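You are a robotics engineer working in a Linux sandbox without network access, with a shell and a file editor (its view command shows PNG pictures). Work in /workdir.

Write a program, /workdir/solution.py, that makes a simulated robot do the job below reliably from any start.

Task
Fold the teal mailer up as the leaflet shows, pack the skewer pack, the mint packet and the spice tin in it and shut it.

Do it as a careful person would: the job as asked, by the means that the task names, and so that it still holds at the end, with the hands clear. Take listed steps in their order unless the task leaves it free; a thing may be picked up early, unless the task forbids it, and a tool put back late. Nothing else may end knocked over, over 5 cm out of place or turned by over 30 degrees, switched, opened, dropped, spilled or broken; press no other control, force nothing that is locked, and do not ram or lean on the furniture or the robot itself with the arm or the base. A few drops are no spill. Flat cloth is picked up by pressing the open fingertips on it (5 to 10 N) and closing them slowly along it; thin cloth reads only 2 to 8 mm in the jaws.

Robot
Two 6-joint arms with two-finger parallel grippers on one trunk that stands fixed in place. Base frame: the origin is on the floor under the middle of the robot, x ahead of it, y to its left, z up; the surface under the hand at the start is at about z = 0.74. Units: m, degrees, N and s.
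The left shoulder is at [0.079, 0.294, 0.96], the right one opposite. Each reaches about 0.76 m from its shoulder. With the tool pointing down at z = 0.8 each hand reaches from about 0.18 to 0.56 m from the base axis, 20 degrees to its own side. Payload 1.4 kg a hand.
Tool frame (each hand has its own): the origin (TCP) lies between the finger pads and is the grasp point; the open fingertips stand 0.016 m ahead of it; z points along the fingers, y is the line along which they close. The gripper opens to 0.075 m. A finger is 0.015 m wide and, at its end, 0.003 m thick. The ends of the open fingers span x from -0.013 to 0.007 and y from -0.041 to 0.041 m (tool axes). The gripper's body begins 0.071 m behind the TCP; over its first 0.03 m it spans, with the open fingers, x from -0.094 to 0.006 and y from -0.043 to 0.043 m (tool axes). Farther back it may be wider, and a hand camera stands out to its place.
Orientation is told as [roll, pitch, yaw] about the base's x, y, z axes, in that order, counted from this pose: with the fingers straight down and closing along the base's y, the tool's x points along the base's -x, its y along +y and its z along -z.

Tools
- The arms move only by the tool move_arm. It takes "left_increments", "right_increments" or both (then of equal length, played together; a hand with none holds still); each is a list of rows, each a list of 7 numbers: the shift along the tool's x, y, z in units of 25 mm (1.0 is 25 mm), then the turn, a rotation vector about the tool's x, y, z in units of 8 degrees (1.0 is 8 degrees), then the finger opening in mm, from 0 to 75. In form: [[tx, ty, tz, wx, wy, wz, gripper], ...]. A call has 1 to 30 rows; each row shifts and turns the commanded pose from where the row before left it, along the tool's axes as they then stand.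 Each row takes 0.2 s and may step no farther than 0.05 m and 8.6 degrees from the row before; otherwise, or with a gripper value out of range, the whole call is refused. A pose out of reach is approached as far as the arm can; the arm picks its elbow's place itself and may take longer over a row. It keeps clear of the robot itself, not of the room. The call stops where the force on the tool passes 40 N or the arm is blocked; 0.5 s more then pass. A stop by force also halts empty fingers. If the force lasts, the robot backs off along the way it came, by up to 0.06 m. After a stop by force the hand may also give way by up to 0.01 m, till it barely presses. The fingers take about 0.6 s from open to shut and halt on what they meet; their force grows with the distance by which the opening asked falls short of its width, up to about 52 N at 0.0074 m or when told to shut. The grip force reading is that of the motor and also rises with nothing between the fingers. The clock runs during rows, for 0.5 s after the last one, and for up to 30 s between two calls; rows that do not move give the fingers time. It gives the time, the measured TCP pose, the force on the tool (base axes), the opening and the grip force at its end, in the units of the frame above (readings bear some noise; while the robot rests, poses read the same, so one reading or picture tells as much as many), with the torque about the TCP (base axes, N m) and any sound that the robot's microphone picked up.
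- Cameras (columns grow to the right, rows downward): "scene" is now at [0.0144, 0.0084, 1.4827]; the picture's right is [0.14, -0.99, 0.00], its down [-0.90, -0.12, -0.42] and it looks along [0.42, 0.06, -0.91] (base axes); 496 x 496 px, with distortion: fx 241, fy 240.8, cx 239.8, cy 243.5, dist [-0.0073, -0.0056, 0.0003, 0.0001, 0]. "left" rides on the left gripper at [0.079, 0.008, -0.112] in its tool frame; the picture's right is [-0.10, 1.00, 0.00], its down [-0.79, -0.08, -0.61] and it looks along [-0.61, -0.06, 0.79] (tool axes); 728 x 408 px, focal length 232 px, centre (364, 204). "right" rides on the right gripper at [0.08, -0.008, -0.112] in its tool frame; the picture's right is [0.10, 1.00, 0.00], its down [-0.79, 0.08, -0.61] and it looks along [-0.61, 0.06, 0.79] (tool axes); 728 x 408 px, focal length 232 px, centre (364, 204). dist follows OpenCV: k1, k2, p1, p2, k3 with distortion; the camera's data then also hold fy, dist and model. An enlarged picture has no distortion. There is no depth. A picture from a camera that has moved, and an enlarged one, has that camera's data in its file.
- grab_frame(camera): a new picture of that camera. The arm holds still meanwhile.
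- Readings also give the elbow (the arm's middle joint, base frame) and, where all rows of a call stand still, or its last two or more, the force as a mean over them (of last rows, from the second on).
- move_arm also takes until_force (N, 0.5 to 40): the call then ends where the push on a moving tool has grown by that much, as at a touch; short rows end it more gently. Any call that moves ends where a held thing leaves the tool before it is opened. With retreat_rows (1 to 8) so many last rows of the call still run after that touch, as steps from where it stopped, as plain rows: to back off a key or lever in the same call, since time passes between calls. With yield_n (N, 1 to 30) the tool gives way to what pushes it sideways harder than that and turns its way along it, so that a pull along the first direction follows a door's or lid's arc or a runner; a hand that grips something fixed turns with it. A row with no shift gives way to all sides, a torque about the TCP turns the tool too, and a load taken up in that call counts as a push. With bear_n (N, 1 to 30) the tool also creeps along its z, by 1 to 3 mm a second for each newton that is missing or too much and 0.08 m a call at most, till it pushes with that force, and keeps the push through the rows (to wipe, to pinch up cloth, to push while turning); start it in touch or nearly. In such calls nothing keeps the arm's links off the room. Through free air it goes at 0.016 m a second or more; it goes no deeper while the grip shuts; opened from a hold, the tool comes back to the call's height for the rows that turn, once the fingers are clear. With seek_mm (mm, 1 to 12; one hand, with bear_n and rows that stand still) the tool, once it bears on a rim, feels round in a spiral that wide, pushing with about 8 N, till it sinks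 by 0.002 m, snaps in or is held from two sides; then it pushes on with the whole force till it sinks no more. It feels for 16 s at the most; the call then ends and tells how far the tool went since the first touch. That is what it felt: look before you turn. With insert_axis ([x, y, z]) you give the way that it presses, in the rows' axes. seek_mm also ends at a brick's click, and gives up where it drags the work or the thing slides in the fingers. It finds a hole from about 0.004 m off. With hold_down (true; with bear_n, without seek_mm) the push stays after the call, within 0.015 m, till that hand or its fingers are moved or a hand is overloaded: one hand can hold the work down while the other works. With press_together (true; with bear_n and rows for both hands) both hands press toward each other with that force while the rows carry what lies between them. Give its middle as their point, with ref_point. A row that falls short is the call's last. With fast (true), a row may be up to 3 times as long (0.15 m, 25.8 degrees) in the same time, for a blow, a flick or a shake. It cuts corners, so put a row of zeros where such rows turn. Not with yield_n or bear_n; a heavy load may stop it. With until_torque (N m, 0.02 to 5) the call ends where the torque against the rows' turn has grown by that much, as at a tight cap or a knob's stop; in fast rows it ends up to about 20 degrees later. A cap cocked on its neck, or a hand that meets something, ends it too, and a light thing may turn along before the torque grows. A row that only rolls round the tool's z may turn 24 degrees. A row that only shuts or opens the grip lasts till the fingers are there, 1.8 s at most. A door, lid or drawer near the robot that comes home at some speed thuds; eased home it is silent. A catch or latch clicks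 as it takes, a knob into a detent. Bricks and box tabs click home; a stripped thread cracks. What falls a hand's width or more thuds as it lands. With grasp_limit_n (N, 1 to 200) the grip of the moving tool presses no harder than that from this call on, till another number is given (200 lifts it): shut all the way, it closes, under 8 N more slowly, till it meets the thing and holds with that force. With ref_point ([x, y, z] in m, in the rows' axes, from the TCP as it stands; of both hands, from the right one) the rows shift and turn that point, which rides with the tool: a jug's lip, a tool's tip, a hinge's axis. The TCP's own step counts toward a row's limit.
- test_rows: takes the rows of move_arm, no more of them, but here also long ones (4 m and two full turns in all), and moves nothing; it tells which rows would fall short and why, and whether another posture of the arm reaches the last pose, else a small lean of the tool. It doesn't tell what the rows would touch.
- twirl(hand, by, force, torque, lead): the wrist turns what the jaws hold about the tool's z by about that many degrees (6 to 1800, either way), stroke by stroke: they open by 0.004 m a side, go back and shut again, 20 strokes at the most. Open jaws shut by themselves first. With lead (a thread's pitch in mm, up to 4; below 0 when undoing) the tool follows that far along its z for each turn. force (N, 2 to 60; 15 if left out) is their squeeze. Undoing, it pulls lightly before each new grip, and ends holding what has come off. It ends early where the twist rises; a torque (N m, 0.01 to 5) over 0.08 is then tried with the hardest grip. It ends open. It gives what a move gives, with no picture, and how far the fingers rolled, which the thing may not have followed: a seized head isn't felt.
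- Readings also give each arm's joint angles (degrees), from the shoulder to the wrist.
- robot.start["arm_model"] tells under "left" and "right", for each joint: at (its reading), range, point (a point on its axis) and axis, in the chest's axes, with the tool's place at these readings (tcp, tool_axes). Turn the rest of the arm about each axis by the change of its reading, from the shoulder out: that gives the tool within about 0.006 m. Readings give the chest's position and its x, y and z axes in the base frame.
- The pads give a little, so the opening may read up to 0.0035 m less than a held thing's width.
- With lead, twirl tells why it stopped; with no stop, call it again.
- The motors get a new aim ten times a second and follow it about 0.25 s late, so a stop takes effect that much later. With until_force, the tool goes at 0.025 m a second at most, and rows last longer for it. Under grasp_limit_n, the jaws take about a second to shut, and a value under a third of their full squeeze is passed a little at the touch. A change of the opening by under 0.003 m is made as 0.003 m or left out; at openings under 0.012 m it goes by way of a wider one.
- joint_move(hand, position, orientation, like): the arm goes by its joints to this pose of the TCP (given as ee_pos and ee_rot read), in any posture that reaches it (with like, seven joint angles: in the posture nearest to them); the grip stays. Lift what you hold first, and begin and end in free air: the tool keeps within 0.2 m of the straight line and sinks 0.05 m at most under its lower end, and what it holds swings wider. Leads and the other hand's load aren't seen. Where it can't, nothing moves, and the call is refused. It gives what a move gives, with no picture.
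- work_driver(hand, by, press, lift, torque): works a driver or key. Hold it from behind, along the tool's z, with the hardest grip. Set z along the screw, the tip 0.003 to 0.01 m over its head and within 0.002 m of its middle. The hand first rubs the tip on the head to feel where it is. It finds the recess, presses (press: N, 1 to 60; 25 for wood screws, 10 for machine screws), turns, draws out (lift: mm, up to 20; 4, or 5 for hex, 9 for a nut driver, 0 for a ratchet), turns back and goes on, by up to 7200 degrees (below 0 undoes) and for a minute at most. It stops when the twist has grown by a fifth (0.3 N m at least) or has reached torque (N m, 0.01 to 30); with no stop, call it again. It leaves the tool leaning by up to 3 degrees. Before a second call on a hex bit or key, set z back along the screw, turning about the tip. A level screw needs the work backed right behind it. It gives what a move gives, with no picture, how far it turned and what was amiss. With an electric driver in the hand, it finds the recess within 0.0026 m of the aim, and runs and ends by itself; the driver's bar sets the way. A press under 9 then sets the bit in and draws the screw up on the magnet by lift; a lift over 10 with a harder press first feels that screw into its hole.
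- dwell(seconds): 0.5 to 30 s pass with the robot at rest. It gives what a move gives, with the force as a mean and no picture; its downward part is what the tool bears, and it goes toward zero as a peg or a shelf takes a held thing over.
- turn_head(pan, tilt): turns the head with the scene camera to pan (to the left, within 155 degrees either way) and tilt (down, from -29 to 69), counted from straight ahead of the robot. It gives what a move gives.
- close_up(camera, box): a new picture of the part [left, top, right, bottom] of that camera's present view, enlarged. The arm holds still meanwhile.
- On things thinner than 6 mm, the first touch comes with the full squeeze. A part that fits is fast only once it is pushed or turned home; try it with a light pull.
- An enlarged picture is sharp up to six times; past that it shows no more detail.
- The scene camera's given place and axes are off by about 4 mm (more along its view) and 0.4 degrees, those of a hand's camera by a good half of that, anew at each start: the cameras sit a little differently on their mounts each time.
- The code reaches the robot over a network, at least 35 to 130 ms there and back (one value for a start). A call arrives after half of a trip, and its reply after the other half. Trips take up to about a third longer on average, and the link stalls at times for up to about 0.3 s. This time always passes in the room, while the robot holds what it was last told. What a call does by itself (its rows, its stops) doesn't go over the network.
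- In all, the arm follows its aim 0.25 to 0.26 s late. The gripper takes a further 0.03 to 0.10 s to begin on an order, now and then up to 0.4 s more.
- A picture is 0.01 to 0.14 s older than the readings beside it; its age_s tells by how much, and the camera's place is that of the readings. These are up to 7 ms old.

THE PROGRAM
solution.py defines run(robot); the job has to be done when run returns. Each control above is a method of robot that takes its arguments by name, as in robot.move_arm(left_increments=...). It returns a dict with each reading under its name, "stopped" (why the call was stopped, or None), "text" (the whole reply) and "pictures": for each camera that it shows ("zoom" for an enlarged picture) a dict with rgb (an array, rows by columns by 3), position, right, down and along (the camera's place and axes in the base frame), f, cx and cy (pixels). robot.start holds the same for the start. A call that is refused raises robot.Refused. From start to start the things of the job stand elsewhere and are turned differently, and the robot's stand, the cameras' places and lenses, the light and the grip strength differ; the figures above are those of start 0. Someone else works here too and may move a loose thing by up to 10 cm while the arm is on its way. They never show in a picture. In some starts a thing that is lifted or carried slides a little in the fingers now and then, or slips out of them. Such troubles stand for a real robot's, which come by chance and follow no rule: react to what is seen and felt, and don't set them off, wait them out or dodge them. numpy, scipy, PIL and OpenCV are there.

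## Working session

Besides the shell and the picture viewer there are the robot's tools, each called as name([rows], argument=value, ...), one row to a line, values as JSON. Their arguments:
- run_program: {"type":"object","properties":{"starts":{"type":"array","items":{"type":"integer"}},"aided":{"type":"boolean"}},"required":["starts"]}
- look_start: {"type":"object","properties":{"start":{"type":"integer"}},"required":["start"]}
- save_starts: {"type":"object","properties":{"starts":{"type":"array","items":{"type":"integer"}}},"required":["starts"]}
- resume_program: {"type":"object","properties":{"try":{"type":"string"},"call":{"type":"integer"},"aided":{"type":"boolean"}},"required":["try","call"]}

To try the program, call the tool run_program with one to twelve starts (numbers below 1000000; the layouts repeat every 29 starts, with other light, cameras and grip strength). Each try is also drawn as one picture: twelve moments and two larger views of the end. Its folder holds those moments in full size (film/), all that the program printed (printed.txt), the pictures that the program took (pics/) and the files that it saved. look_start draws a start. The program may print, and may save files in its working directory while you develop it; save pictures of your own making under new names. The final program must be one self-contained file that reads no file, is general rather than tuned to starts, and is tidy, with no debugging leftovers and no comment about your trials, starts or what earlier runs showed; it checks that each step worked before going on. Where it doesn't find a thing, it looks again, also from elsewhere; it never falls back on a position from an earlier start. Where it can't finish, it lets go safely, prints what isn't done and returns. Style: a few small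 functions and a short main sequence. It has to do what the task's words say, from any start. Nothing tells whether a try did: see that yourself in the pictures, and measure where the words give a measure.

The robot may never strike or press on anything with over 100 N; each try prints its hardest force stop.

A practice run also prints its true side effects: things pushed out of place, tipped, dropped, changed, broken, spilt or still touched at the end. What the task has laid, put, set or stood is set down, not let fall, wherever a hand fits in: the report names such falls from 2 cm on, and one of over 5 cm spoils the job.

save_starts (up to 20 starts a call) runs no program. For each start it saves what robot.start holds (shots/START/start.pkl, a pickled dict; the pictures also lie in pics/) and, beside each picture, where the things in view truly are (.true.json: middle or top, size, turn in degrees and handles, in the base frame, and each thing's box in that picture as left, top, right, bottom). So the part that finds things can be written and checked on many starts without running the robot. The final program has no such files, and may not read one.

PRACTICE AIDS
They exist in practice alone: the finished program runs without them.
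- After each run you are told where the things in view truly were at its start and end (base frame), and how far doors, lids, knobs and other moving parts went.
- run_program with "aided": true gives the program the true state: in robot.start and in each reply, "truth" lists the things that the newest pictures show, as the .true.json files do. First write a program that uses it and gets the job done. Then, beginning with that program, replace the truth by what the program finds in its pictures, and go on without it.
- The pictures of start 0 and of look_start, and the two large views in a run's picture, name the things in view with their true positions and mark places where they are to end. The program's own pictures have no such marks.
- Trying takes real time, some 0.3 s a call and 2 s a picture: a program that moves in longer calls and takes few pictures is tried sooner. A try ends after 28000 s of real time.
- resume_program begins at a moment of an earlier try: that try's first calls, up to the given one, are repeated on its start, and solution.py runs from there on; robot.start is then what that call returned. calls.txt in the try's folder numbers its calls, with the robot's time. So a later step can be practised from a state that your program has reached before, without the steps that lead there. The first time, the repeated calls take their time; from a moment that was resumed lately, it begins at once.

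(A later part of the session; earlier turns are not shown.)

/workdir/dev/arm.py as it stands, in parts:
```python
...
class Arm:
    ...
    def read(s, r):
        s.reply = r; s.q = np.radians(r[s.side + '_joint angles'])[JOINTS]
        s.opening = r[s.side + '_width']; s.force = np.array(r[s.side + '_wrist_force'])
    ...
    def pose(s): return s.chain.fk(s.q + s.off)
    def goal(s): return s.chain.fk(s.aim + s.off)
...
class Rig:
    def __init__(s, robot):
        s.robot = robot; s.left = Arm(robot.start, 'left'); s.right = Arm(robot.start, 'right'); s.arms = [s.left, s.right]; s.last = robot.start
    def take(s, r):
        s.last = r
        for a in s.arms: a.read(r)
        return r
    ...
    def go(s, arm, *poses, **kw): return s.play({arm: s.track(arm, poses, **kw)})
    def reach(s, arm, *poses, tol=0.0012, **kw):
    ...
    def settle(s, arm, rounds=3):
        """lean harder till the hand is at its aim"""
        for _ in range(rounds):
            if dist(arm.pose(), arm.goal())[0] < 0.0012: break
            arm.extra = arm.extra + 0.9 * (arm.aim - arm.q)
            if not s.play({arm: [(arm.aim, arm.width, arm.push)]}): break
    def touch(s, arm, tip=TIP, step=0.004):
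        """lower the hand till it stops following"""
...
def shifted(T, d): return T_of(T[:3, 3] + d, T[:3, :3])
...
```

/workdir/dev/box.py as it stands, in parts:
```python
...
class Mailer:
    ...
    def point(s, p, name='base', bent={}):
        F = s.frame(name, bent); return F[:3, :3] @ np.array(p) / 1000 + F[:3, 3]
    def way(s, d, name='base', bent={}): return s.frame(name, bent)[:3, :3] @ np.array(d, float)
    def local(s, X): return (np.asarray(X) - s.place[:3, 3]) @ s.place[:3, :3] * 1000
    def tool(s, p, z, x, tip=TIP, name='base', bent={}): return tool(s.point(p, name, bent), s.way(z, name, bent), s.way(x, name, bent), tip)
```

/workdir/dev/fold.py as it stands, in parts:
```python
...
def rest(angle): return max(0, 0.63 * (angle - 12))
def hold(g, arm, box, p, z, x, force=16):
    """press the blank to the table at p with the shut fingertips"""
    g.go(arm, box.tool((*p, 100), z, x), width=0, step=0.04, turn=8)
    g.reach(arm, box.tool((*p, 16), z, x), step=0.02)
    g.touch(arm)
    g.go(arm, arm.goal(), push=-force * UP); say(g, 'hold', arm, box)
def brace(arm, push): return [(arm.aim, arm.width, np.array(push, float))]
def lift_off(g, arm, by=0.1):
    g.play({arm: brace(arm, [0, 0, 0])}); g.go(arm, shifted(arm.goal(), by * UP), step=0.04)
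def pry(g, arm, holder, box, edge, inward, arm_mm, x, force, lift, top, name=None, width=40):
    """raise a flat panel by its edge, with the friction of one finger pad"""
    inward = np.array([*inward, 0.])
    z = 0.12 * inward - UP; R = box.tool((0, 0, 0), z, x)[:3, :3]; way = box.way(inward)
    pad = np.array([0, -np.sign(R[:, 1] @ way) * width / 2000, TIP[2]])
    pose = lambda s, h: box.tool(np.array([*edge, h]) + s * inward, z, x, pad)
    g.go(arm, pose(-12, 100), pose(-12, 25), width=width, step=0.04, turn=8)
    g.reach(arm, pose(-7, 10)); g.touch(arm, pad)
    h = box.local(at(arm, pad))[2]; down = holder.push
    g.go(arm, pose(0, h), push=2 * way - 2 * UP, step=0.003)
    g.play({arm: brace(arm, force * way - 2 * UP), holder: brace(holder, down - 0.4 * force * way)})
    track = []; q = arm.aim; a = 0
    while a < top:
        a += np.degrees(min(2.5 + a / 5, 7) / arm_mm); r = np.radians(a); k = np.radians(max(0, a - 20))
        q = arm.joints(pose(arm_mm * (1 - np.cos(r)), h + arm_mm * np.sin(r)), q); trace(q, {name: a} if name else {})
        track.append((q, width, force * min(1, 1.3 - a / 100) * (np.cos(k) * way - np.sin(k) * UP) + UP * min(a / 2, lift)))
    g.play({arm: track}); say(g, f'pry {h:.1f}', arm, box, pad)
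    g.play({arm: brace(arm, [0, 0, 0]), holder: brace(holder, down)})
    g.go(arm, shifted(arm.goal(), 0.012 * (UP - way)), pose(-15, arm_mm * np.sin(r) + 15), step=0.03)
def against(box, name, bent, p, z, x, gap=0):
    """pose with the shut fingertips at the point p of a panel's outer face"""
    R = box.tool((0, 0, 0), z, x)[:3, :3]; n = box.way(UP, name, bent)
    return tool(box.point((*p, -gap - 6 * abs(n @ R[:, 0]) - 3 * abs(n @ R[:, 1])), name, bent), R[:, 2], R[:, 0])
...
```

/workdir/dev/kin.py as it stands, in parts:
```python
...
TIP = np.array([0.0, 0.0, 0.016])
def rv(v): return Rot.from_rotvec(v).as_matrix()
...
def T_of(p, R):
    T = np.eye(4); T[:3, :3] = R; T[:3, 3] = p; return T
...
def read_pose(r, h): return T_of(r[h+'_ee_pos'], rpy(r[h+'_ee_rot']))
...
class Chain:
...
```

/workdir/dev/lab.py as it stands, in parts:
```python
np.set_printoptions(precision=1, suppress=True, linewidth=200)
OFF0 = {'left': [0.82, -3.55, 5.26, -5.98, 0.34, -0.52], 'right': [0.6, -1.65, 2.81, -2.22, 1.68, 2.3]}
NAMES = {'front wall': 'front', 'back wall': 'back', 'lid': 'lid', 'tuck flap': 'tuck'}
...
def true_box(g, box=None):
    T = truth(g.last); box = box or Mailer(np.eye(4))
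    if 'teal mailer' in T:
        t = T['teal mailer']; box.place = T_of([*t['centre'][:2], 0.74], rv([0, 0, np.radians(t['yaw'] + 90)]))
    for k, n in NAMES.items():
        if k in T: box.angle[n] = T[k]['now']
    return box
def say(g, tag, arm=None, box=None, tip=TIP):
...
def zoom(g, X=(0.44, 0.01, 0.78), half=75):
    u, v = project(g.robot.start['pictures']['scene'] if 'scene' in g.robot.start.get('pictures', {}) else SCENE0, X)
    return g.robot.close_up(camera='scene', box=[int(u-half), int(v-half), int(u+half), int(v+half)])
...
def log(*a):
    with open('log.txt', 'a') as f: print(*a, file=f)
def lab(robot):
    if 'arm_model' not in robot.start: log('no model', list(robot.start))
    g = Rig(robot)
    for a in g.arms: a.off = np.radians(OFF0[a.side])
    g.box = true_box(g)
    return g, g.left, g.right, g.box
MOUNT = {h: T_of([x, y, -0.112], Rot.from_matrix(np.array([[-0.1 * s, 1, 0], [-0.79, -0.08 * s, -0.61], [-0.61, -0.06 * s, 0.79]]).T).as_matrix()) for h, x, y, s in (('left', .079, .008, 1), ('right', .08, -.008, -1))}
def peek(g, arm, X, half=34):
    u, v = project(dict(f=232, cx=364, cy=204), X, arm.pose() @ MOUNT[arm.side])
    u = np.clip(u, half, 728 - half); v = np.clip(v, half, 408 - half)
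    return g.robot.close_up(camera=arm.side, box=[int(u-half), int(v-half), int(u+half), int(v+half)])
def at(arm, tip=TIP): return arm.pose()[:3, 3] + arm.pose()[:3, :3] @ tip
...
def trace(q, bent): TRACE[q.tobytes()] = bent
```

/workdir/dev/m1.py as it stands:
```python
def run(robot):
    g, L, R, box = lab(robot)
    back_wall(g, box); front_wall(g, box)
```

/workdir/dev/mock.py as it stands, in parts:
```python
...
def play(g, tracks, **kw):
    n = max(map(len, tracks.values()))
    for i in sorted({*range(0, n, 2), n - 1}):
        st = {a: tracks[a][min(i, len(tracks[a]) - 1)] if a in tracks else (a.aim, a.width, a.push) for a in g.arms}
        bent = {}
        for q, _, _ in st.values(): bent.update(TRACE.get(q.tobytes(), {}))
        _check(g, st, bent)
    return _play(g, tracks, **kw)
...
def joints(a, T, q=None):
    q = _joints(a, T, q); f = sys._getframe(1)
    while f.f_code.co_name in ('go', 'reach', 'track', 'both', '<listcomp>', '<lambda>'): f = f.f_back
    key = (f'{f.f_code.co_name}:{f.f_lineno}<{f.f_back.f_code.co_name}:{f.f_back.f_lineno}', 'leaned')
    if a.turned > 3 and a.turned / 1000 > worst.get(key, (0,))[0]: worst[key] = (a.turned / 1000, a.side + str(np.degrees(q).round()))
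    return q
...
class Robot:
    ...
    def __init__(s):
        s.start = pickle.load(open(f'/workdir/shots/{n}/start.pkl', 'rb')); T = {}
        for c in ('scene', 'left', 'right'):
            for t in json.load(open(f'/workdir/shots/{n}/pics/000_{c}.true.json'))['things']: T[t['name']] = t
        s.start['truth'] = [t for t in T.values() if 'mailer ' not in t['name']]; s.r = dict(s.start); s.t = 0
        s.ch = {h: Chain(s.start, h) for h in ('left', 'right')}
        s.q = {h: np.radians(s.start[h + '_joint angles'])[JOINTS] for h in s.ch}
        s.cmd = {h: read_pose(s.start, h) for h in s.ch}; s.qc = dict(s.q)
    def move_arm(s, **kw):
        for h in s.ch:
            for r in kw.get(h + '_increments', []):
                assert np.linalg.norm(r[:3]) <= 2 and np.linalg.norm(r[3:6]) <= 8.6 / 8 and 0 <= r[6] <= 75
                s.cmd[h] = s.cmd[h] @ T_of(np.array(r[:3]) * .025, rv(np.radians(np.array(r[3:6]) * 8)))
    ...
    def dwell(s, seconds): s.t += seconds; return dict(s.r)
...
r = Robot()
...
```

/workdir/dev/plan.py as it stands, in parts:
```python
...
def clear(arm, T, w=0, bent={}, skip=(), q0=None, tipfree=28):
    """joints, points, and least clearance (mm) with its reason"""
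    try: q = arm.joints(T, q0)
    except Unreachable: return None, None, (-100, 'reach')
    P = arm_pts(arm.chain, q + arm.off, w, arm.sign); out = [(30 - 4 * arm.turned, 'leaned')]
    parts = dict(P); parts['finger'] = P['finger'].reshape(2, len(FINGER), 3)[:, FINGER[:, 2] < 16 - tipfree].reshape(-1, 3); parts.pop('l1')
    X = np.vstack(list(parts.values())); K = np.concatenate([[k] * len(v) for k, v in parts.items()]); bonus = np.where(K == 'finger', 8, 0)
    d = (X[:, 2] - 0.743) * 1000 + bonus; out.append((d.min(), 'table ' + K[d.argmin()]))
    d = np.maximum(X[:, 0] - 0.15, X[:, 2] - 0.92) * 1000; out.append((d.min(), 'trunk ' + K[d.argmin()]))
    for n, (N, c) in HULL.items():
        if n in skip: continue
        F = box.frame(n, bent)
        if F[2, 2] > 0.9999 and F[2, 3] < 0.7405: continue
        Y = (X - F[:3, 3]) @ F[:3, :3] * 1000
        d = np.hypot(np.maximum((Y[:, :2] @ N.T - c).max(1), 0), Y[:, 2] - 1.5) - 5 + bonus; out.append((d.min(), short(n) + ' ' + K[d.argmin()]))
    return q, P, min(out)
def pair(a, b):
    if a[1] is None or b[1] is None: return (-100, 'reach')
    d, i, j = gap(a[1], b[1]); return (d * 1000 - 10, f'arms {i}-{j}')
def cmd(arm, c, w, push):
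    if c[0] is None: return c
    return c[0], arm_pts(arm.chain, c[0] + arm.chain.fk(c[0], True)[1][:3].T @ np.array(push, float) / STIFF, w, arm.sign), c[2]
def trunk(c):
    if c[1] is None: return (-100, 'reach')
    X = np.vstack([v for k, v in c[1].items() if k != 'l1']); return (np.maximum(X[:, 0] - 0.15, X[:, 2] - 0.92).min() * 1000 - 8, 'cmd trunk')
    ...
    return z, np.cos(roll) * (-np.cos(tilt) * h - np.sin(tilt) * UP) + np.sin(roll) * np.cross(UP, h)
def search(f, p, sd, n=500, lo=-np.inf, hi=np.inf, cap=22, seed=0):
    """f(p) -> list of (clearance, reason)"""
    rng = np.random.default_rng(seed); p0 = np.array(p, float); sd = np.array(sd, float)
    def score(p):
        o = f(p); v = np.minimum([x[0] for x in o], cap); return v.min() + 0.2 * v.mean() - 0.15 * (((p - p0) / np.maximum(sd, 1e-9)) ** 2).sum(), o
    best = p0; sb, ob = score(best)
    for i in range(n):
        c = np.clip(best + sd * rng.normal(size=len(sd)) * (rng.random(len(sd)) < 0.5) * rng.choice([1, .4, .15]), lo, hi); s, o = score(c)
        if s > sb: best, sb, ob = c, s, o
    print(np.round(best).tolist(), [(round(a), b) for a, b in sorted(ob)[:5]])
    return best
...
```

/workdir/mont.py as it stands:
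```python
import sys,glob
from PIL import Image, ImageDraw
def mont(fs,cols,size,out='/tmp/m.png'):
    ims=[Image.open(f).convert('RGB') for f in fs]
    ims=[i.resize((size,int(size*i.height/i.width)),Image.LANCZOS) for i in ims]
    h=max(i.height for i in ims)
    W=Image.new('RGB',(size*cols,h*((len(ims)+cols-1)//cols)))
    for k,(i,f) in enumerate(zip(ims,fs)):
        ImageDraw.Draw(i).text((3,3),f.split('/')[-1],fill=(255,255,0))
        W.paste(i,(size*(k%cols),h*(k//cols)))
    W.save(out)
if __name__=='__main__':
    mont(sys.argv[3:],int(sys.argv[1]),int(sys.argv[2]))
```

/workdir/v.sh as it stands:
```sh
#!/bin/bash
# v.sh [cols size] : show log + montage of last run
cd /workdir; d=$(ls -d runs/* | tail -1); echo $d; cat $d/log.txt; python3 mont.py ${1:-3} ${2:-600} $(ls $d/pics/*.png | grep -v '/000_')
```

```bash
cd /workdir; python3 - <<'E'
import json,glob
D={}
for f in glob.glob('/workdir/shots/*/pics/*.true.json'):
    for t in json.load(open(f))['things']:
        if 'mailer ' in t['name'] or 'goal' in t['name']: D.setdefault(t['name'],t)
for k,t in D.items(): print(k,{a:b for a,b in t.items() if a not in('name','box','centre','pivot','axis','handles')})
E
cat >> dev/lab.py <<'E'
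def save(g, name):
    pickle.dump(dict(t=g.last['time_s'], start={k: v for k, v in g.start.items() if k != 'pictures'}, arms=[{k: v for k, v in a.__dict__.items() if k not in ('chain', 'reply')} for a in g.arms], box=g.box.__dict__, more=getattr(g, 'more', None)), open(f'ck_{name}.pkl', 'wb'))
E
python3 - <<'E'
s=open('/workdir/dev/lab.py').read()
s=s.replace("""    if 'arm_model' not in robot.start: log('no model', list(robot.start))
    g = Rig(robot)
    for a in g.arms: a.off = np.radians(OFF0[a.side])
    g.box = true_box(g)
""","""    ck = pickle.loads(__import__('base64').b64decode(CK)) if CK else None
    g = Rig(robot, ck['start'] if ck else robot.start); g.take(robot.start)
    for a in g.arms: a.off = np.radians(OFF0[a.side])
    g.box = true_box(g)
    if ck:
        for a, d in zip(g.arms, ck['arms']): a.__dict__.update(d)
        g.box.__dict__.update(ck['box']); g.more = ck['more']
""").replace("np.set_printoptions","CK = ''\nnp.set_printoptions",1)
open('/workdir/dev/lab.py','w').write(s)
s=open('/workdir/dev/arm.py').read()
s=s.replace("""    def __init__(s, robot):
        s.robot = robot; s.left = Arm(robot.start, 'left'); s.right = Arm(robot.start, 'right'); s.arms = [s.left, s.right]; s.last = robot.start""","""    def __init__(s, robot, start):
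        s.robot = robot; s.start = s.last = start; s.left = Arm(start, 'left'); s.right = Arm(start, 'right'); s.arms = [s.left, s.right]""")
open('/workdir/dev/arm.py','w').write(s)
s=open('/workdir/dev/mock.py').read()
s=s.replace("""        s.cmd = {h: read_pose(s.start, h) for h in s.ch}; s.qc = dict(s.q)
""","""        s.cmd = {h: read_pose(s.start, h) for h in s.ch}; s.qc = dict(s.q)
        if CK:
            ck = pickle.loads(__import__('base64').b64decode(CK)); s.start['truth'] = s.r['truth'] = []
            for d in ck['arms']: h = d['side']; s.q[h] = d['aim']; s.qc[h] = d['sent']; s.cmd[h] = d['cmd']; s.ch[h] = Chain(ck['start'], h)
""")
open('/workdir/dev/mock.py','w').write(s)
E
cat > b.sh <<'E'
#!/bin/bash
# [CK=runs/X/ck_name.pkl] b.sh dev/mX.py : build solution.py and dry-run it
cd /workdir; cat dev/kin.py dev/arm.py dev/vis.py dev/box.py dev/lab.py dev/fold.py "$@" > solution.py
if [ -n "$CK" ]; then echo "CK = '$(base64 -w0 $CK)'" >> solution.py
python3 - <<P
import pickle,os
t=pickle.load(open('$CK','rb'))['t']; d=os.path.dirname('$CK')
L=[l.split() for l in open(d+'/calls.txt')]; print('RESUME',os.path.basename(d),[l[0] for l in L if l[0].isdigit() and abs(float(l[1])-t)<0.06])
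P
fi
python3 -m py_compile solution.py && python3 dev/mock.py 2>&1 | tail -${T:-25} | cut -c1-220
E
```

```text
teal mailer inside {'top': [0.456, 0.12, 0.743], 'size': [0.162, 0.096], 'yaw': -147.0}
teal mailer right inner wall {'moves': 'turns', 'now': -0.0, 'shut_open': [90.0, 0.0]}
teal mailer right wall top {'moves': 'turns', 'now': -0.0, 'shut_open': [90.0, 0.0]}
teal mailer right outer wall {'moves': 'turns', 'now': -0.0, 'shut_open': [90.0, 0.0]}
teal mailer right back ear {'moves': 'turns', 'now': 0.0, 'shut_open': [90.0, 0.0]}
teal mailer right front ear {'moves': 'turns', 'now': -0.0, 'shut_open': [90.0, 0.0]}
teal mailer right lid wing {'moves': 'turns', 'now': 0.0, 'shut_open': [90.0, 0.0]}
teal mailer front wall {'moves': 'turns', 'now': 0.0, 'shut_open': [90.0, 0.0]}
teal mailer back wall {'moves': 'turns', 'now': -0.0, 'shut_open': [90.0, 0.0]}
teal mailer left front ear {'moves': 'turns', 'now': -0.0, 'shut_open': [90.0, 0.0]}
teal mailer lid {'moves': 'turns', 'now': -0.0, 'shut_open': [90.0, 0.0]}
teal mailer left outer wall {'moves': 'turns', 'now': 0.0, 'shut_open': [90.0, 0.0]}
teal mailer tuck flap {'moves': 'turns', 'now': -0.0, 'shut_open': [90.0, 0.0]}
teal mailer left lid wing {'moves': 'turns', 'now': 0.0, 'shut_open': [90.0, 0.0]}
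teal mailer left back ear {'moves': 'turns', 'now': 0.0, 'shut_open': [90.0, 0.0]}
teal mailer left inner wall {'moves': 'turns', 'now': 0.0, 'shut_open': [90.0, 0.0]}
teal mailer left wall top {'moves': 'turns', 'now': 0.0, 'shut_open': [90.0, 0.0]}
```

```bash
cd /workdir; python3 - <<'E'
s=open('dev/box.py').read()
s=s.replace("""    def tool(s, p, z, x, tip=TIP, name='base', bent={}): return tool(s.point(p, name, bent), s.way(z, name, bent), s.way(x, name, bent), tip)
""","""    def tool(s, p, z, x, tip=TIP, name='base', bent={}): return tool(s.point(p, name, bent), s.way(z, name, bent), s.way(x, name, bent), tip)
    def hand(s, p, lean, tip=TIP): return s.tool(p, *zx(*lean), tip)
UP = np.array([0, 0, 1.0])
def zx(az, tilt, roll):
    az, tilt, roll = np.radians([az, tilt, roll]); h = np.array([np.cos(az), np.sin(az), 0]); z = np.sin(tilt) * h - np.cos(tilt) * UP
    return z, np.cos(roll) * (-np.cos(tilt) * h - np.sin(tilt) * UP) + np.sin(roll) * np.cross(UP, h)
""")
open('dev/box.py','w').write(s)
s=open('dev/fold.py').read()
i=s.index('def hold'); j=s.index('def brace'); 
s=s[:i]+'''def hold(g, arm, box, p, lean, force=16, over=100):
    """press the blank to the table at p with the shut fingertips"""
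    g.go(arm, box.hand((*p, over), lean), width=0, step=0.04, turn=8)
    g.reach(arm, box.hand((*p, 16), lean), step=0.02)
    g.touch(arm)
    g.go(arm, arm.goal(), push=-force * UP); say(g, 'hold', arm, box)
'''+s[j:]
i=s.index('def against')
s=s[:i]+'''def against(box, name, bent, p, lean, gap=0):
    """pose with the shut fingertips at the point p of a panel's outer face"""
    R = box.hand((0, 0, 0), lean)[:3, :3]; n = box.way(UP, name, bent)
    return tool(box.point((*p, -gap - 6 * abs(n @ R[:, 0]) - 3 * abs(n @ R[:, 1])), name, bent), R[:, 2], R[:, 0])
def sweep(g, arm, box, name, keys, force, step, on=None, wait=9):
    """fold the panel through keys: (angle, point on the panel, lean of the hand)"""
    keys = np.array(keys, float); track = []; q = arm.aim
    for a in np.linspace(keys[0, 0], keys[-1, 0], int((keys[-1, 0] - keys[0, 0]) / step) + 2):
        k = [np.interp(a, keys[:, 0], c) for c in keys.T]
        q = arm.joints(against(box, on or name, {name: a}, k[1:3], k[3:]), q); trace(q, {name: a})
        track.append((q, 0, force * box.way(UP, on or name, {name: a})))
    n = len(track)
    for i in range(0, n, 8): g.play({arm: track[i:i + 8]}); say(g, 'sweep', arm, box)
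    box.angle[name] = keys[-1, 0]; g.settle(arm); say(g, 'settled', arm, box)
    g.take(g.robot.dwell(seconds=wait)); say(g, 'held', arm, box)
    return track
def back_out(g, arm, box, name, track):
    """let the panel spring back on the fingertips"""
    angle = box.angle[name]; k = int(len(track) * 0.58)
    g.play({arm: [(q, 0, np.zeros(3)) for q, _, _ in track[:-k:-2]]}); box.angle[name] = rest(angle)
def back_wall(g, box):
    L, R = g.left, g.right
    g.go(R, box.tool((-140, -100, 120), [0, .1, -1], [0, -1, 0]), step=0.04, turn=8)
    hold(g, L, box, (112, 0), (-65, 37, 0)); true_box(g, box)
    pry(g, R, L, box, (-131.5, -40), (1, 0), 193, [0, -1, 0], 5, 1.5, 44); say(g, 'off')
    g.go(R, shifted(R.goal(), [0, -0.08, 0]), step=0.04)
    lift_off(g, L); box.angle['back'] = 18; true_box(g, box); say(g, 'V'); save(g, 'V')
def back_wall2(g, box):
    L, R = g.left, g.right
    g.go(L, box.hand((180, 200, 130), (-75, 58, -85)), step=0.04, turn=8)
    hold(g, R, box, (-45, -70), (57, 47, -57)); true_box(g, box)
    lean = (-74, 59, -85)
    g.reach(L, box.hand((200, 185, 40), lean), box.hand((200, 172, 14), lean), step=0.015); say(g, 'under', L, box); peek(g, L, at(L), 150)
    keys = [(5, 200, 165, *lean), (14, 200, 135, *lean), (30, 200, 128, -76, 62, -85), (50, 205, 105, -81, 70, -78), (70, 205, 88, -90, 70, -75), (90, 195, 55, -102, 68, -80), (115, 180, 45, -108, 55, -53), (147, 165, 35, -100, 45, -30)]
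    track = sweep(g, L, box, 'back', keys, 1.8, 4, 'lid'); zoom(g)
    back_out(g, L, box, 'back', track)
    g.go(L, shifted(L.goal(), [0.0, 0.13, 0.03]), step=0.03); say(g, 'free'); zoom(g)
    lift_off(g, R, 0.05); true_box(g, box); save(g, 'back')
'''
open('dev/fold.py','w').write(s)
open('dev/m1.py','w').write('''def run(robot):
    g, L, R, box = lab(robot)
    back_wall(g, box); back_wall2(g, box)
''')
s=open('dev/plan.py').read()
i=s.index('def zx'); j=s.index('def search'); open('dev/plan.py','w').write(s[:i]+s[j:])
E
./b.sh dev/m1.py
```

```text
pry:298<back_wall:325 arms 2 l2-l3 
pry:299<back_wall:325 arms 2 l2-l3 
pry:299<back_wall:325 ARMS CMD 12 l2-l3 
pry:300<back_wall:325 arms 4 l2-l3 
pry:300<back_wall:325 ARMS CMD 8 l2-l3 
Traceback (most recent call last):
  File "/workdir/dev/mock.py", line 83, in <module>
    try: run(r)
         ~~~^^^
  File "/workdir/solution.py", line 341, in run
    back_wall(g, box); back_wall2(g, box)
                       ~~~~~~~~~~^^^^^^^^
  File "/workdir/solution.py", line 330, in back_wall2
    g.go(L, box.hand((180, 200, 130), (-75, 58, -85)), step=0.04, turn=8)
    ~~~~^^^^^^^^^^^^^^^^^^^^^^^^^^^^^^^^^^^^^^^^^^^^^^^^^^^^^^^^^^^^^^^^^
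  File "/workdir/solution.py", line 128, in go
    def go(s, arm, *poses, **kw): return s.play({arm: s.track(arm, poses, **kw)})
                                                      ~~~~~~~^^^^^^^^^^^^^^^^^^
  File "/workdir/solution.py", line 125, in track
    q = arm.joints(T, q); out.append((q, width, np.array(push, float)))
  File "/workdir/dev/mock.py", line 41, in joints
    q = _joints(a, T, q); f = sys._getframe(1)
  File "/workdir/solution.py", line 79, in joints
    raise Unreachable(f'{s.side} {T[:3,3].round(3).tolist()} {to_rpy(T[:3,:3]).round()} q {np.degrees(q).round()} e {miss:.4f} {turn:.0f}')
<run_path>.Unreachable: left [0.6, 0.229, 0.878] [-58.  -4.  12.] q [-9. 81. 16. 74. 32. 10.] e 0.0040 1
```

```bash
cd /workdir; sed -i "s/out = \[(30 - 4 \* arm.turned, 'leaned')\]/out = [(30 - 4 * arm.turned, 'leaned'), (np.degrees(q[2] + arm.off[2]) - 28, 'stretched')]/" dev/plan.py
cat > /tmp/p1.py <<'E'
exec(open('/workdir/dev/plan.py').read())
box.place[0,3]=0.44
def H(p,a): return clear(R, box.hand((p[0],p[1],3), p[2:]), 0, {'back':a})
h=H([-45,-80,57,47,-57],0)
q=None
for a,p in ((18,[195,135,-62,58,-85]),(30,[195,130,-65,60,-85]),(50,[200,118,-72,65,-85]),(70,[200,105,-80,70,-80]),(90,[195,80,-90,65,-70]),(115,[180,50,-100,55,-50]),(143,[170,45,-100,45,-30])):
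    def f(p):
        c=clear(L, against(box,'lid',{'back':a},p[:2],p[2:]),0,{'back':a},q0=q)
        return [c[2]]
    print(a,end=' '); p=search(f,p,[8,8,10,8,15],300,cap=12)
    q=clear(L, against(box,'lid',{'back':a},p[:2],p[2:]),0,{'back':a},q0=q)[0]; print(np.degrees(q))
# V-pry pair
box0=box.place.copy()
def f(p):
    out=[]; box.place=box0
    TL=box.hand((p[0],p[1],3),p[2:5])
    for a in (0,25,48):
        r=np.radians(a); box.place=box0
        pad=np.array([0,0.02,0.016]); z=[0.12,0,-1]; x=[0,-1,0]; pad[1]*=-np.sign(box.tool((0,0,0),z,x)[0,1])
        TR=box.tool((61.5-193*np.cos(r),p[5],193*np.sin(r)+1),z,x,pad)
        hh=box.point((61.5,0,1.5)); Rr=rv([0,r,0]); box.place=T_of(hh-Rr@hh,Rr)@box0
        l=clear(L,TL,0,{'back':a}); rr=clear(R,TR,40,{'back':a},skip=['front'])
        cl=cmd(L,l,0,[-2,0,-16]); cr=cmd(R,rr,40,[5*np.cos(r),0,-1])
        out+=[l[2],rr[2],pair(l,rr),(pair(cl,cr)[0]-15,'cmd'),trunk(cr)]
    box.place=box0
    return out
search(f,[112,10,-70,40,0,-40],[5,15,10,8,20,15],300,lo=[80,-50,-180,0,-180,-90],hi=[122,60,0,57,180,90])
E
time python3 /tmp/p1.py
```

```text
18 [195.0, 135.0, -62.0, 58.0, -85.0] [(15, 'lW finger')]
[ 1.1 72.1 57.5 15.1 42.2 41.4]
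30 [195.0, 132.0, -65.0, 60.0, -86.0] [(12, 'lW finger')]
[ 0.9 68.9 59.4 16.6 38.5 40.1]
50 [200.0, 132.0, -58.0, 66.0, -85.0] [(12, 'lW finger')]
[ 0.6 54.8 85.4 -8.4 39.4 53. ]
70 [200.0, 105.0, -79.0, 69.0, -84.0] [(4, 'lW finger')]
[ 2.5 58.3 68.9 23.4 25.1 28.2]
90 [200.0, 82.0, -98.0, 63.0, -87.0] [(7, 'lW body')]
[ 7.2 72.9 31.2 79.8 27.4 -4.9]
115 [180.0, 50.0, -102.0, 56.0, -55.0] [(12, 'lid body')]
[ 15.1  54.7  63.9  58.9  34.6 -29.4]
143 [170.0, 45.0, -100.0, 45.0, -30.0] [(21, 'lid finger')]
[ 21.7  43.1  87.6  40.3  46.2 -43.6]
[113.0, 32.0, -78.0, 42.0, 4.0, -59.0] [(22, 'table cam'), (22, 'table cam'), (22, 'table cam'), (22, 'cmd'), (30, 'leaned')]
real	0m21.790s
user	0m21.925s
sys	0m0.032s
```

```bash
cd /workdir; python3 - <<'E'
s=open('dev/fold.py').read()
s=s.replace("(112, 0), (-65, 37, 0))","(113, 25), (-78, 43, 0))").replace("(-131.5, -40), (1, 0), 193, [0, -1, 0], 5, 1.5, 44)","(-131.5, -50), (1, 0), 193, [0, -1, 0], 5, 1.5, 46)")
i=s.index("    g.go(L, box.hand((180, 200, 130)"); j=s.index("    track = sweep(g, L, box, 'back'")
s=s[:i]+'''    lean = (-62, 58, -85)
    g.go(L, box.hand((150, 200, 130), lean), step=0.04, turn=8)
    hold(g, R, box, (-45, -70), (57, 47, -57)); true_box(g, box)
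    g.reach(L, box.hand((178, 185, 40), lean), box.hand((183, 170, 14), lean), step=0.015); say(g, 'under', L, box); peek(g, L, at(L), 150)
    keys = [(6, 185, 165, *lean), (14, 195, 138, *lean), (30, 195, 132, -65, 60, -85), (50, 200, 122, -68, 66, -85), (70, 200, 103, -80, 68, -84), (90, 195, 78, -97, 63, -80), (115, 180, 45, -103, 56, -55), (147, 165, 35, -100, 45, -30)]
'''+s[j:]
open('dev/fold.py','w').write(s)
E
./b.sh dev/m1.py
```

```text
sweep:313<back_wall2:335 hit lW 0 left finger [76]
sweep:313<back_wall2:335 hit tuck 0 right body [147]
sweep:313<back_wall2:335 hit lid 1 right body [147]
sweep:313<back_wall2:335 hit rW 0 right body [139]
sweep:314<back_wall2:335 hit lid 1 right body [147]
sweep:314<back_wall2:335 hit tuck 0 right body [147]
sweep:314<back_wall2:335 hit rW 0 right body [147]
back_out:320<back_wall2:336 hit lid 1 right body [147]
back_out:320<back_wall2:336 hit tuck 0 right body [147]
back_out:320<back_wall2:336 hit rW 0 right body [147]
back_out:320<back_wall2:336 hit lW 0 left finger [76]
back_wall2:337<run:341 leaned 4 left[-14.  66.  41.  85.  24. -18.]
mock ok 68 s
```

run_program(starts=[0], aided=true)

```text
start 0: the program ran to its end; ended at 83 s after 51 calls; force stops 0; side effects: none; picture: runs/031_start0/film.png
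truly, at the start (base frame, m): teal mailer middle [0.424, 0.016, 0.741], turned -90.0 degrees; skewer pack middle [0.3, -0.295, 0.748], turned -112.0 degrees; teal mailer inside top [0.428, 0.016, 0.743], turned -90.0 degrees; mint packet middle [0.284, 0.262, 0.748], turned -157.0 degrees; spice tin middle [0.228, 0.411, 0.748], turned -64.0 degrees; teal mailer left front ear middle [0.329, 0.144, 0.741], turned to -0.0 degrees (shut 90.0, open 0.0); teal mailer front wall middle [0.327, 0.017, 0.741], turned to 0.0 degrees (shut 90.0, open 0.0); teal mailer right front ear middle [0.327, -0.111, 0.741], turned to -0.0 degrees (shut 90.0, open 0.0); teal mailer left wall top middle [0.425, 0.194, 0.741], turned to 0.0 degrees (shut 90.0, open 0.0); teal mailer left inner wall middle [0.425, 0.232, 0.741], turned to 0.0 degrees (shut 90.0, open 0.0); teal mailer left outer wall middle [0.425, 0.155, 0.741], turned to 0.0 degrees (shut 90.0, open 0.0); teal mailer right outer wall middle [0.423, -0.123, 0.741], turned to 0.0 degrees (shut 90.0, open 0.0); teal mailer right wall top middle [0.423, -0.162, 0.741], turned to 0.0 degrees (shut 90.0, open 0.0); teal mailer left back ear middle [0.52, 0.143, 0.741], turned to 0.0 degrees (shut 90.0, open 0.0); teal mailer right inner wall middle [0.422, -0.2, 0.741], turned to 0.0 degrees (shut 90.0, open 0.0); teal mailer right back ear middle [0.519, -0.112, 0.741], turned to 0.0 degrees (shut 90.0, open 0.0)
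truly, at the end (base frame, m): teal mailer middle [0.425, 0.016, 0.745], turned -90.0 degrees; skewer pack middle [0.3, -0.295, 0.748], turned -112.0 degrees; teal mailer inside top [0.429, 0.016, 0.746], turned -90.0 degrees; mint packet middle [0.284, 0.262, 0.748], turned -157.0 degrees; spice tin middle [0.228, 0.411, 0.748], turned -64.0 degrees; teal mailer right front ear middle [0.329, -0.112, 0.75], turned to -0.0 degrees (shut 90.0, open 0.0); teal mailer right outer wall middle [0.424, -0.123, 0.745], turned to 0.2 degrees (shut 90.0, open 0.0); teal mailer front wall middle [0.328, 0.016, 0.75], turned to 0.4 degrees (shut 90.0, open 0.0); teal mailer right wall top middle [0.424, -0.162, 0.745], turned to -0.0 degrees (shut 90.0, open 0.0); teal mailer right back ear middle [0.52, -0.112, 0.742], turned to 0.0 degrees (shut 90.0, open 0.0); teal mailer right inner wall middle [0.424, -0.2, 0.745], turned to -0.0 degrees (shut 90.0, open 0.0); teal mailer back wall middle [0.522, 0.016, 0.742], turned to 3.9 degrees (shut 90.0, open 0.0); teal mailer left inner wall middle [0.425, 0.232, 0.745], turned to -0.0 degrees (shut 90.0, open 0.0); teal mailer left wall top middle [0.425, 0.194, 0.745], turned to -0.0 degrees (shut 90.0, open 0.0); teal mailer left back ear middle [0.521, 0.143, 0.742], turned to 0.1 degrees (shut 90.0, open 0.0); teal mailer left outer wall middle [0.425, 0.155, 0.745], turned to 0.3 degrees (shut 90.0, open 0.0)
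truly, parts that move: teal mailer left front ear turns from 90 (shut) to 0 (open) degrees: -0 at the start, -0 to -0 on the way, -0 at the end; teal mailer front wall turns from 90 (shut) to 0 (open) degrees: 0 at the start, 0 to 0.4 on the way, 0.4 at the end; teal mailer right front ear turns from 90 (shut) to 0 (open) degrees: -0 at the start, -0 to -0 on the way, -0 at the end; teal mailer left wall top turns from 90 (shut) to 0 (open) degrees: 0 at the start, 0 to 0 on the way, -0 at the end; teal mailer left inner wall turns from 90 (shut) to 0 (open) degrees: 0 at the start, 0 to 0 on the way, -0 at the end; teal mailer left outer wall turns from 90 (shut) to 0 (open) degrees: 0 at the start, 0 to 0.3 on the way, 0.3 at the end; teal mailer right outer wall turns from 90 (shut) to 0 (open) degrees: 0 at the start, 0 to 0.2 on the way, 0.2 at the end; teal mailer right wall top turns from 90 (shut) to 0 (open) degrees: 0 at the start, 0 to 0 on the way, -0 at the end
```

```bash
cd /workdir; ./v.sh 3 500
```

```text
runs/031_start0
[12] hold: [0.424, 0.016, 0.742] -90.0 t0  | tip [111.7  26.5   9. ] err [-4.1  4.2 -7.8] F [-6.9  2.9 19.3] w 0.0 
[30] pry 2.2: [0.424, 0.016, 0.746] -90.0 t4 back=4 | tip [-50.3 -42.7 147.7] err [18.   7.3  2.7] F [-8.3 -7.  -1.8] w 40.0 
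[32] off: [0.424, 0.016, 0.746] -90.0 t4 back=4 |  
[36] V: [0.424, 0.015, 0.746] -90.0 t4 back=4 |  
[50] hold: [0.424, 0.015, 0.741] -90.0 t0 back=4 | tip [-43.8 -68.9   4.7] err [-4.  -2.6 -5.4] F [-5.3 -2.4 19.7] w 0.0 
[53] under: [0.424, 0.016, 0.741] -90.0 t0 back=4 | tip [183.9 170.5  14. ] err [ 0.9  0.5 -0. ] F [0.5 1.6 2.9] w 0.0 
[56] sweep: [0.424, 0.016, 0.741] -90.0 t0 back=4 lid=-1 | tip [175.5 125.6  71.3] err [-1.4 -4.7  0.6] F [12.3  0.8 -3.4] w 0.0 
[58] sweep: [0.424, 0.016, 0.741] -90.0 t0 back=4 | tip [121.3 105.5 118.4] err [-6.  -2.4 -5.2] F [ 0.8 -0.4 -3.6] w 0.0 
[60] sweep: [0.424, 0.016, 0.741] -90.0 t0 back=4 | tip [ 49.8  67.8 125.5] err [-5.5 -2.2 -6. ] F [12.5  1.4 -1.5] w 0.0 
[62] sweep: [0.424, 0.016, 0.741] -90.0 t0 back=4 | tip [-15.7  42.6  87.4] err [-14.2   1.5  -7.9] F [10.2 -0.1 -1.8] w 0.0 
[64] sweep: [0.424, 0.016, 0.741] -90.0 t0 back=4 | tip [-34.   39.3  53.9] err [-12.1   4.3  -9.3] F [ 9.3 -1.4 -2.9] w 0.0 
[66] settled: [0.424, 0.016, 0.741] -90.0 t0 back=4 | tip [-20.2  35.5  62. ] err [ 1.7  0.5 -1.1] F [ 5.3 -2.1 -3.2] w 0.0 
[76] held: [0.424, 0.016, 0.741] -90.0 t0 back=4 | tip [-19.6  35.2  62.7] err [ 2.3  0.2 -0.4] F [ 4.9 -1.9 -2.1] w 0.0 
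[81] free: [0.424, 0.016, 0.741] -90.0 t0 back=4 |  
```

```bash
cd /workdir; python3 - <<'E'
s=open('dev/fold.py').read()
s=s.replace("""    g.reach(arm, box.hand((*p, 16), lean), step=0.02)
    g.touch(arm)
    g.go(arm, arm.goal(), push=-force * UP)""","""    g.reach(arm, box.hand((*p, 20), lean), step=0.02); g.go(arm, box.hand((*p, 5), lean), step=0.004)
    g.go(arm, arm.goal(), push=-force * UP)""")
s=s.replace("""    g.reach(arm, pose(-7, 10)); g.touch(arm, pad)
""","""    g.reach(arm, pose(-8, 14)); g.go(arm, pose(-8, 2), step=0.004); g.go(arm, arm.goal(), push=-3 * UP); say(g, 'down', arm, box, pad)
""")
s=s.replace("""    g.play({arm: track}); say(g, f'pry {h:.1f}', arm, box, pad)
""","""    say(g, 'in', arm, box, pad)
    for i in range(0, len(track), 6): g.play({arm: track[i:i + 6]}); say(g, f'pry {h:.1f}', arm, box, pad)
""")
s=s.replace("193, [0, -1, 0], 5, 1.5, 46)","193, [0, -1, 0], 9, 1.5, 46)")
open('dev/fold.py','w').write(s)
E
./b.sh dev/m1.py | tail -1
```

```text
mock ok 73 s
```

run_program(starts=[0], aided=true)

```text
start 0: the program ran to its end; ended at 84 s after 55 calls; force stops 0; side effects: none; picture: runs/032_start0/film.png
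truly, at the start (base frame, m): teal mailer middle [0.424, 0.016, 0.741], turned -90.0 degrees; skewer pack middle [0.3, -0.295, 0.748], turned -112.0 degrees; teal mailer inside top [0.428, 0.016, 0.743], turned -90.0 degrees; mint packet middle [0.284, 0.262, 0.748], turned -157.0 degrees; spice tin middle [0.228, 0.411, 0.748], turned -64.0 degrees; teal mailer left front ear middle [0.329, 0.144, 0.741], turned to -0.0 degrees (shut 90.0, open 0.0); teal mailer front wall middle [0.327, 0.017, 0.741], turned to 0.0 degrees (shut 90.0, open 0.0); teal mailer right front ear middle [0.327, -0.111, 0.741], turned to -0.0 degrees (shut 90.0, open 0.0); teal mailer left wall top middle [0.425, 0.194, 0.741], turned to 0.0 degrees (shut 90.0, open 0.0); teal mailer left inner wall middle [0.425, 0.232, 0.741], turned to 0.0 degrees (shut 90.0, open 0.0); teal mailer left outer wall middle [0.425, 0.155, 0.741], turned to 0.0 degrees (shut 90.0, open 0.0); teal mailer right outer wall middle [0.423, -0.123, 0.741], turned to 0.0 degrees (shut 90.0, open 0.0); teal mailer right wall top middle [0.423, -0.162, 0.741], turned to 0.0 degrees (shut 90.0, open 0.0); teal mailer left back ear middle [0.52, 0.143, 0.741], turned to 0.0 degrees (shut 90.0, open 0.0); teal mailer right inner wall middle [0.422, -0.2, 0.741], turned to 0.0 degrees (shut 90.0, open 0.0); teal mailer right back ear middle [0.519, -0.112, 0.741], turned to 0.0 degrees (shut 90.0, open 0.0)
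truly, at the end (base frame, m): teal mailer middle [0.433, 0.011, 0.752], turned -92.0 degrees; skewer pack middle [0.3, -0.295, 0.748], turned -112.0 degrees; teal mailer inside top [0.437, 0.011, 0.753], turned -92.0 degrees; mint packet middle [0.284, 0.262, 0.748], turned -157.0 degrees; spice tin middle [0.228, 0.411, 0.748], turned -64.0 degrees; teal mailer right front ear middle [0.334, -0.113, 0.768], turned to 0.2 degrees (shut 90.0, open 0.0); teal mailer right outer wall middle [0.428, -0.128, 0.752], turned to 0.3 degrees (shut 90.0, open 0.0); teal mailer front wall middle [0.337, 0.014, 0.768], turned to 0.6 degrees (shut 90.0, open 0.0); teal mailer right wall top middle [0.427, -0.167, 0.752], turned to -0.0 degrees (shut 90.0, open 0.0); teal mailer right inner wall middle [0.426, -0.205, 0.752], turned to -0.0 degrees (shut 90.0, open 0.0); teal mailer right back ear middle [0.523, -0.12, 0.742], turned to 0.0 degrees (shut 90.0, open 0.0); teal mailer back wall middle [0.529, 0.008, 0.742], turned to 10.5 degrees (shut 90.0, open 0.0); teal mailer left inner wall middle [0.44, 0.227, 0.752], turned to -0.0 degrees (shut 90.0, open 0.0); teal mailer left wall top middle [0.439, 0.189, 0.752], turned to -0.0 degrees (shut 90.0, open 0.0); teal mailer left outer wall middle [0.437, 0.15, 0.752], turned to 0.0 degrees (shut 90.0, open 0.0); teal mailer left back ear middle [0.532, 0.135, 0.742], turned to 0.1 degrees (shut 90.0, open 0.0)
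truly, parts that move: teal mailer left front ear turns from 90 (shut) to 0 (open) degrees: -0 at the start, -0 to -0 on the way, -0 at the end; teal mailer front wall turns from 90 (shut) to 0 (open) degrees: 0 at the start, 0 to 7.2 on the way, 0.6 at the end; teal mailer right front ear turns from 90 (shut) to 0 (open) degrees: -0 at the start, -0 to 0.2 on the way, 0.2 at the end; teal mailer left wall top turns from 90 (shut) to 0 (open) degrees: 0 at the start, 0 to 0 on the way, -0 at the end; teal mailer left inner wall turns from 90 (shut) to 0 (open) degrees: 0 at the start, 0 to 0 on the way, -0 at the end; teal mailer left outer wall turns from 90 (shut) to 0 (open) degrees: 0 at the start, 0 to 1.1 on the way, 0 at the end; teal mailer right outer wall turns from 90 (shut) to 0 (open) degrees: 0 at the start, 0 to 0.8 on the way, 0.3 at the end; teal mailer right wall top turns from 90 (shut) to 0 (open) degrees: 0 at the start, 0 to 0 on the way, -0 at the end
```

```bash
cd /workdir; ./v.sh 3 500
```

```text
runs/032_start0
[12] hold: [0.425, 0.015, 0.742] -91.0 t0  | tip [110.9  27.9   8.8] err [-2.1  2.9  3.8] F [-2.2  2.8 22.8] w 0.0 
[19] down: [0.425, 0.015, 0.742] -91.0 t0  | tip [-137.3  -46.7    2.6] err [2.2 3.3 0.6] F [2.5 2.8 6.9] w 39.8 
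[21] in: [0.426, 0.015, 0.742] -90.0 t0  | tip [-129.7  -48.3    3. ] err [1.8 1.7 0.4] F [-12.2  -4.    2.9] w 40.7 
[23] pry 2.6: [0.427, 0.014, 0.745] -90.0 t4 front=1 back=4 | tip [-126.5  -51.5   16.8] err [ 4.2 -1.5 -3.2] F [-7.2 -0.8 -5.1] w 40.7 
[25] pry 2.6: [0.428, 0.013, 0.752] -90.0 t10 front=4 back=10 | tip [-123.1  -51.3   42.1] err [ 3.8 -1.3 -2.3] F [-7.5 -1.2 -4.9] w 40.7 
[26] pry 2.6: [0.431, 0.013, 0.762] -90.0 t19 front=7 back=19 | tip [-112.4  -51.4   75.1] err [ 4.1 -1.4 -2.3] F [-7.8  0.1 -4.4] w 40.7 
[28] pry 2.6: [0.437, 0.013, 0.775] -90.0 t32 front=7 back=32 lO=1 | tip [-91.6 -51.1 112.5] err [ 4.5 -1.1 -1.6] F [-11.5  -6.4   0.4] w 40.5 
[30] pry 2.6: [0.447, 0.013, 0.786] -89.0 t46 front=7 back=46 lO=1 | tip [-60.6 -50.4 147.3] err [ 7.7 -0.4  1.9] F [-12.8  -9.    0.7] w 40.3 
[32] off: [0.428, 0.013, 0.751] -89.0 t9 front=1 back=9 lO=1 |  
[36] V: [0.428, 0.013, 0.752] -89.0 t10 front=1 back=10 lO=1 rO=1 |  
[48] hold: [0.427, 0.013, 0.741] -89.0 t0 front=1 back=10 | tip [-46.6 -69.2   5. ] err [-1.6  0.8  0. ] F [-4.5 -0.5 17.9] w 0.0 
[54] under: [0.427, 0.013, 0.741] -89.0 t0 front=1 back=10 | tip [184.  169.5  14.5] err [ 1.  -0.5  0.5] F [ 2.3  2.6 -2.5] w 0.0 
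[56] sweep: [0.429, 0.012, 0.742] -91.0 t0 front=1 back=26 lW=9 | tip [176.  132.6  62.3] err [-0.9  2.3 -8.5] F [12.2  2.3 -6.1] w 0.0 
[58] sweep: [0.431, 0.011, 0.741] -92.0 t0 back=10 lW=14 | tip [120.1 104.6 119.7] err [-7.2 -3.4 -4. ] F [ 0.3 -1.1 -5.2] w 0.0 
[60] sweep: [0.431, 0.011, 0.741] -92.0 t0 back=10 | tip [ 49.6  66.3 127.3] err [-5.6 -3.7 -4.2] F [12.2  1.5 -2.2] w 0.0 
[63] sweep: [0.432, 0.011, 0.741] -92.0 t0 back=10 | tip [-11.6  41.8  88.7] err [-10.1   0.7  -6.6] F [10.3 -0.6 -2.7] w 0.0 
[64] sweep: [0.432, 0.011, 0.741] -92.0 t0 back=10 | tip [-29.   37.   54.6] err [-7.1  2.  -8.5] F [ 9.6 -0.7 -2.2] w 0.0 
[67] settled: [0.432, 0.011, 0.741] -92.0 t0 back=10 | tip [-22.3  35.7  62.5] err [-0.4  0.7 -0.6] F [ 5.1  0.1 -1.7] w 0.0 
[76] held: [0.432, 0.011, 0.741] -92.0 t0 back=10 | tip [-21.5  36.1  62.8] err [ 0.5  1.1 -0.3] F [ 4.3 -0.7 -1.4] w 0.0 
[82] free: [0.432, 0.011, 0.741] -92.0 t0 back=10 |  
```

```bash
cd /workdir
cat >> dev/box.py <<'E'
def pinch_pose(box, name, bent, p, heading, side):
    """pose with the fingertips on both faces of a panel at p; heading: the fingers' way in the flat blank"""
    z = np.array([np.cos(np.radians(heading)), np.sin(np.radians(heading)), 0])
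    return box.tool((*p, 1.5), z, side * np.cross(UP, z), TIP, name, bent)
E
cat > /tmp/p1.py <<'E'
exec(open('/workdir/dev/plan.py').read())
box.place[0,3]=0.44
W=('wing',1)
for hd in (-60,-70):
  for keys in ([(10,0,30),(50,3,20),(90,3,10),(120,3,0),(146,3,-10)],[(10,0,30),(50,3,25),(90,0,25),(120,-30,25),(146,-55,25)]):
    q=None
    for b,l,w in keys:
        bent={'back':b,'lid':l,W:w}
        c=clear(L,pinch_pose(box,W,bent,(205,128),hd,-1),0,bent,skip=[W],q0=q); q=c[0]
        print(hd,(b,l,w),c[2],np.degrees(q) if q is not None else '')
E
time python3 /tmp/p1.py
```

```text
Traceback (most recent call last):
  File "/tmp/p1.py", line 9, in <module>
    c=clear(L,pinch_pose(box,W,bent,(205,128),hd,-1),0,bent,skip=[W],q0=q); q=c[0]
              ^^^^^^^^^^
NameError: name 'pinch_pose' is not defined

real	0m0.580s
user	0m0.498s
sys	0m0.096s
```

```bash
cd /workdir; cat dev/kin.py dev/arm.py dev/vis.py dev/box.py dev/lab.py dev/fold.py > solution.py; python3 /tmp/p1.py
```

```text
-60 (10, 0, 30) (np.float64(23.667862898864357), 'table cam') [  2.4  68.1  76.2 -22.2  43.5  42.7]
-60 (50, 3, 20) (np.float64(4.101650883605923), 'table cam') [  0.7  64.7 100.3 -85.   34.3  45.9]
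-60 (90, 3, 10) (-100, 'reach') 
-60 (120, 3, 0) (-100, 'reach') 
-60 (146, 3, -10) (-100, 'reach') 
-60 (10, 0, 30) (np.float64(23.667862898864357), 'table cam') [  2.4  68.1  76.2 -22.2  43.5  42.7]
-60 (50, 3, 25) (np.float64(5.759343990415333), 'table cam') [  1.7  62.  105.1 -85.   38.8  41.8]
-60 (90, 0, 25) (-100, 'reach') 
-60 (120, -30, 25) (-100, 'reach') 
-60 (146, -55, 25) (-100, 'reach') 
-70 (10, 0, 30) (np.float64(29.997069973098988), 'leaned') [ 1.7 73.2 58.8  2.9 36.7 32.6]
-70 (50, 3, 20) (np.float64(9.209527537873075), 'table cam') [ -0.1  64.2  96.6 -78.1  27.9  43.3]
-70 (90, 3, 10) (np.float64(-45.26308871422307), 'leaned') [ -1.   50.1 117.1 -85.   10.1   7.7]
-70 (120, 3, 0) (np.float64(-66.24227321688892), 'leaned') [ -1.1  45.4 135.4 -85.    5.  -35.4]
-70 (146, 3, -10) (-100, 'reach') 
-70 (10, 0, 30) (np.float64(29.997069973098988), 'leaned') [ 1.7 73.2 58.8  2.9 36.7 32.6]
-70 (50, 3, 25) (np.float64(16.468306779978125), 'table cam') [  0.9  59.  102.6 -72.7  32.5  36.2]
-70 (90, 0, 25) (np.float64(-43.08201731895761), 'leaned') [  1.2  44.5 128.8 -85.   25.    4.2]
-70 (120, -30, 25) (np.float64(-51.55624106488891), 'leaned') [  1.2  41.5 136.5 -85.   23.5  -0.3]
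-70 (146, -55, 25) (np.float64(-61.924034999484476), 'leaned') [  1.1  43.1 140.1 -85.   20.8  -6.3]
```

```bash
cd /workdir; cat > /tmp/p1.py <<'E'
exec(open('/workdir/dev/plan.py').read())
box.place[0,3]=0.44
W=('wing',1)
for side in (-1,1):
 for keys in ([(10,0),(35,3),(60,3),(90,3),(120,3),(146,3)],[(10,0),(35,3),(60,3),(90,0),(120,-30),(146,-55)]):
  def f(p):
    q=np.radians([0,70,60,0,36,32 if side<0 else -100]); out=[]
    for (b,l),w in zip(keys,p[3:]):
        bent={'back':b,'lid':l,W:w}
        c=clear(L,pinch_pose(box,W,bent,p[:2],p[2],side),0,bent,skip=[W],q0=q); q=c[0] if c[0] is not None else q
        out.append((c[2][0],f'{b} '+c[2][1])); out.append((np.degrees(q[4])-8,f'{b} J5'))
    f.q=q
    return out
  search(f,[185,128,-90,30,25,15,5,0,-10],[10,0,10,6,10,10,10,10,10],150,lo=[165,0,-180,22,-30,-30,-30,-30,-30],hi=[225,200,0,50,50,50,50,50,50])
E
time python3 /tmp/p1.py
```

```text
[176.0, 128.0, -85.0, 38.0, 22.0, 28.0, 12.0, 0.0, -1.0] [(-13, '146 leaned'), (-10, '120 leaned'), (-3, '120 J5'), (-3, '146 J5'), (3, '90 J5')]
[189.0, 128.0, -83.0, 32.0, 29.0, 24.0, 10.0, 16.0, 2.0] [(-9, '146 table cam'), (-3, '146 J5'), (-3, '10 stretched'), (1, '120 leaned'), (1, '90 J5')]
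[185.0, 128.0, -94.0, 30.0, 27.0, 15.0, 4.0, -2.0, -23.0] [(-100, '10 reach'), (-100, '120 reach'), (-100, '35 reach'), (-100, '60 reach'), (-100, '90 reach')]
[187.0, 128.0, -74.0, 25.0, 25.0, 14.0, 4.0, -1.0, -10.0] [(-100, '120 reach'), (-100, '146 reach'), (-100, '35 reach'), (-100, '60 reach'), (-100, '90 reach')]<string>:17: UserWarning: Gimbal lock detected. Setting third angle to zero since it is not possible to uniquely determine all angles.

real	0m28.228s
user	0m27.945s
sys	0m0.040s
```

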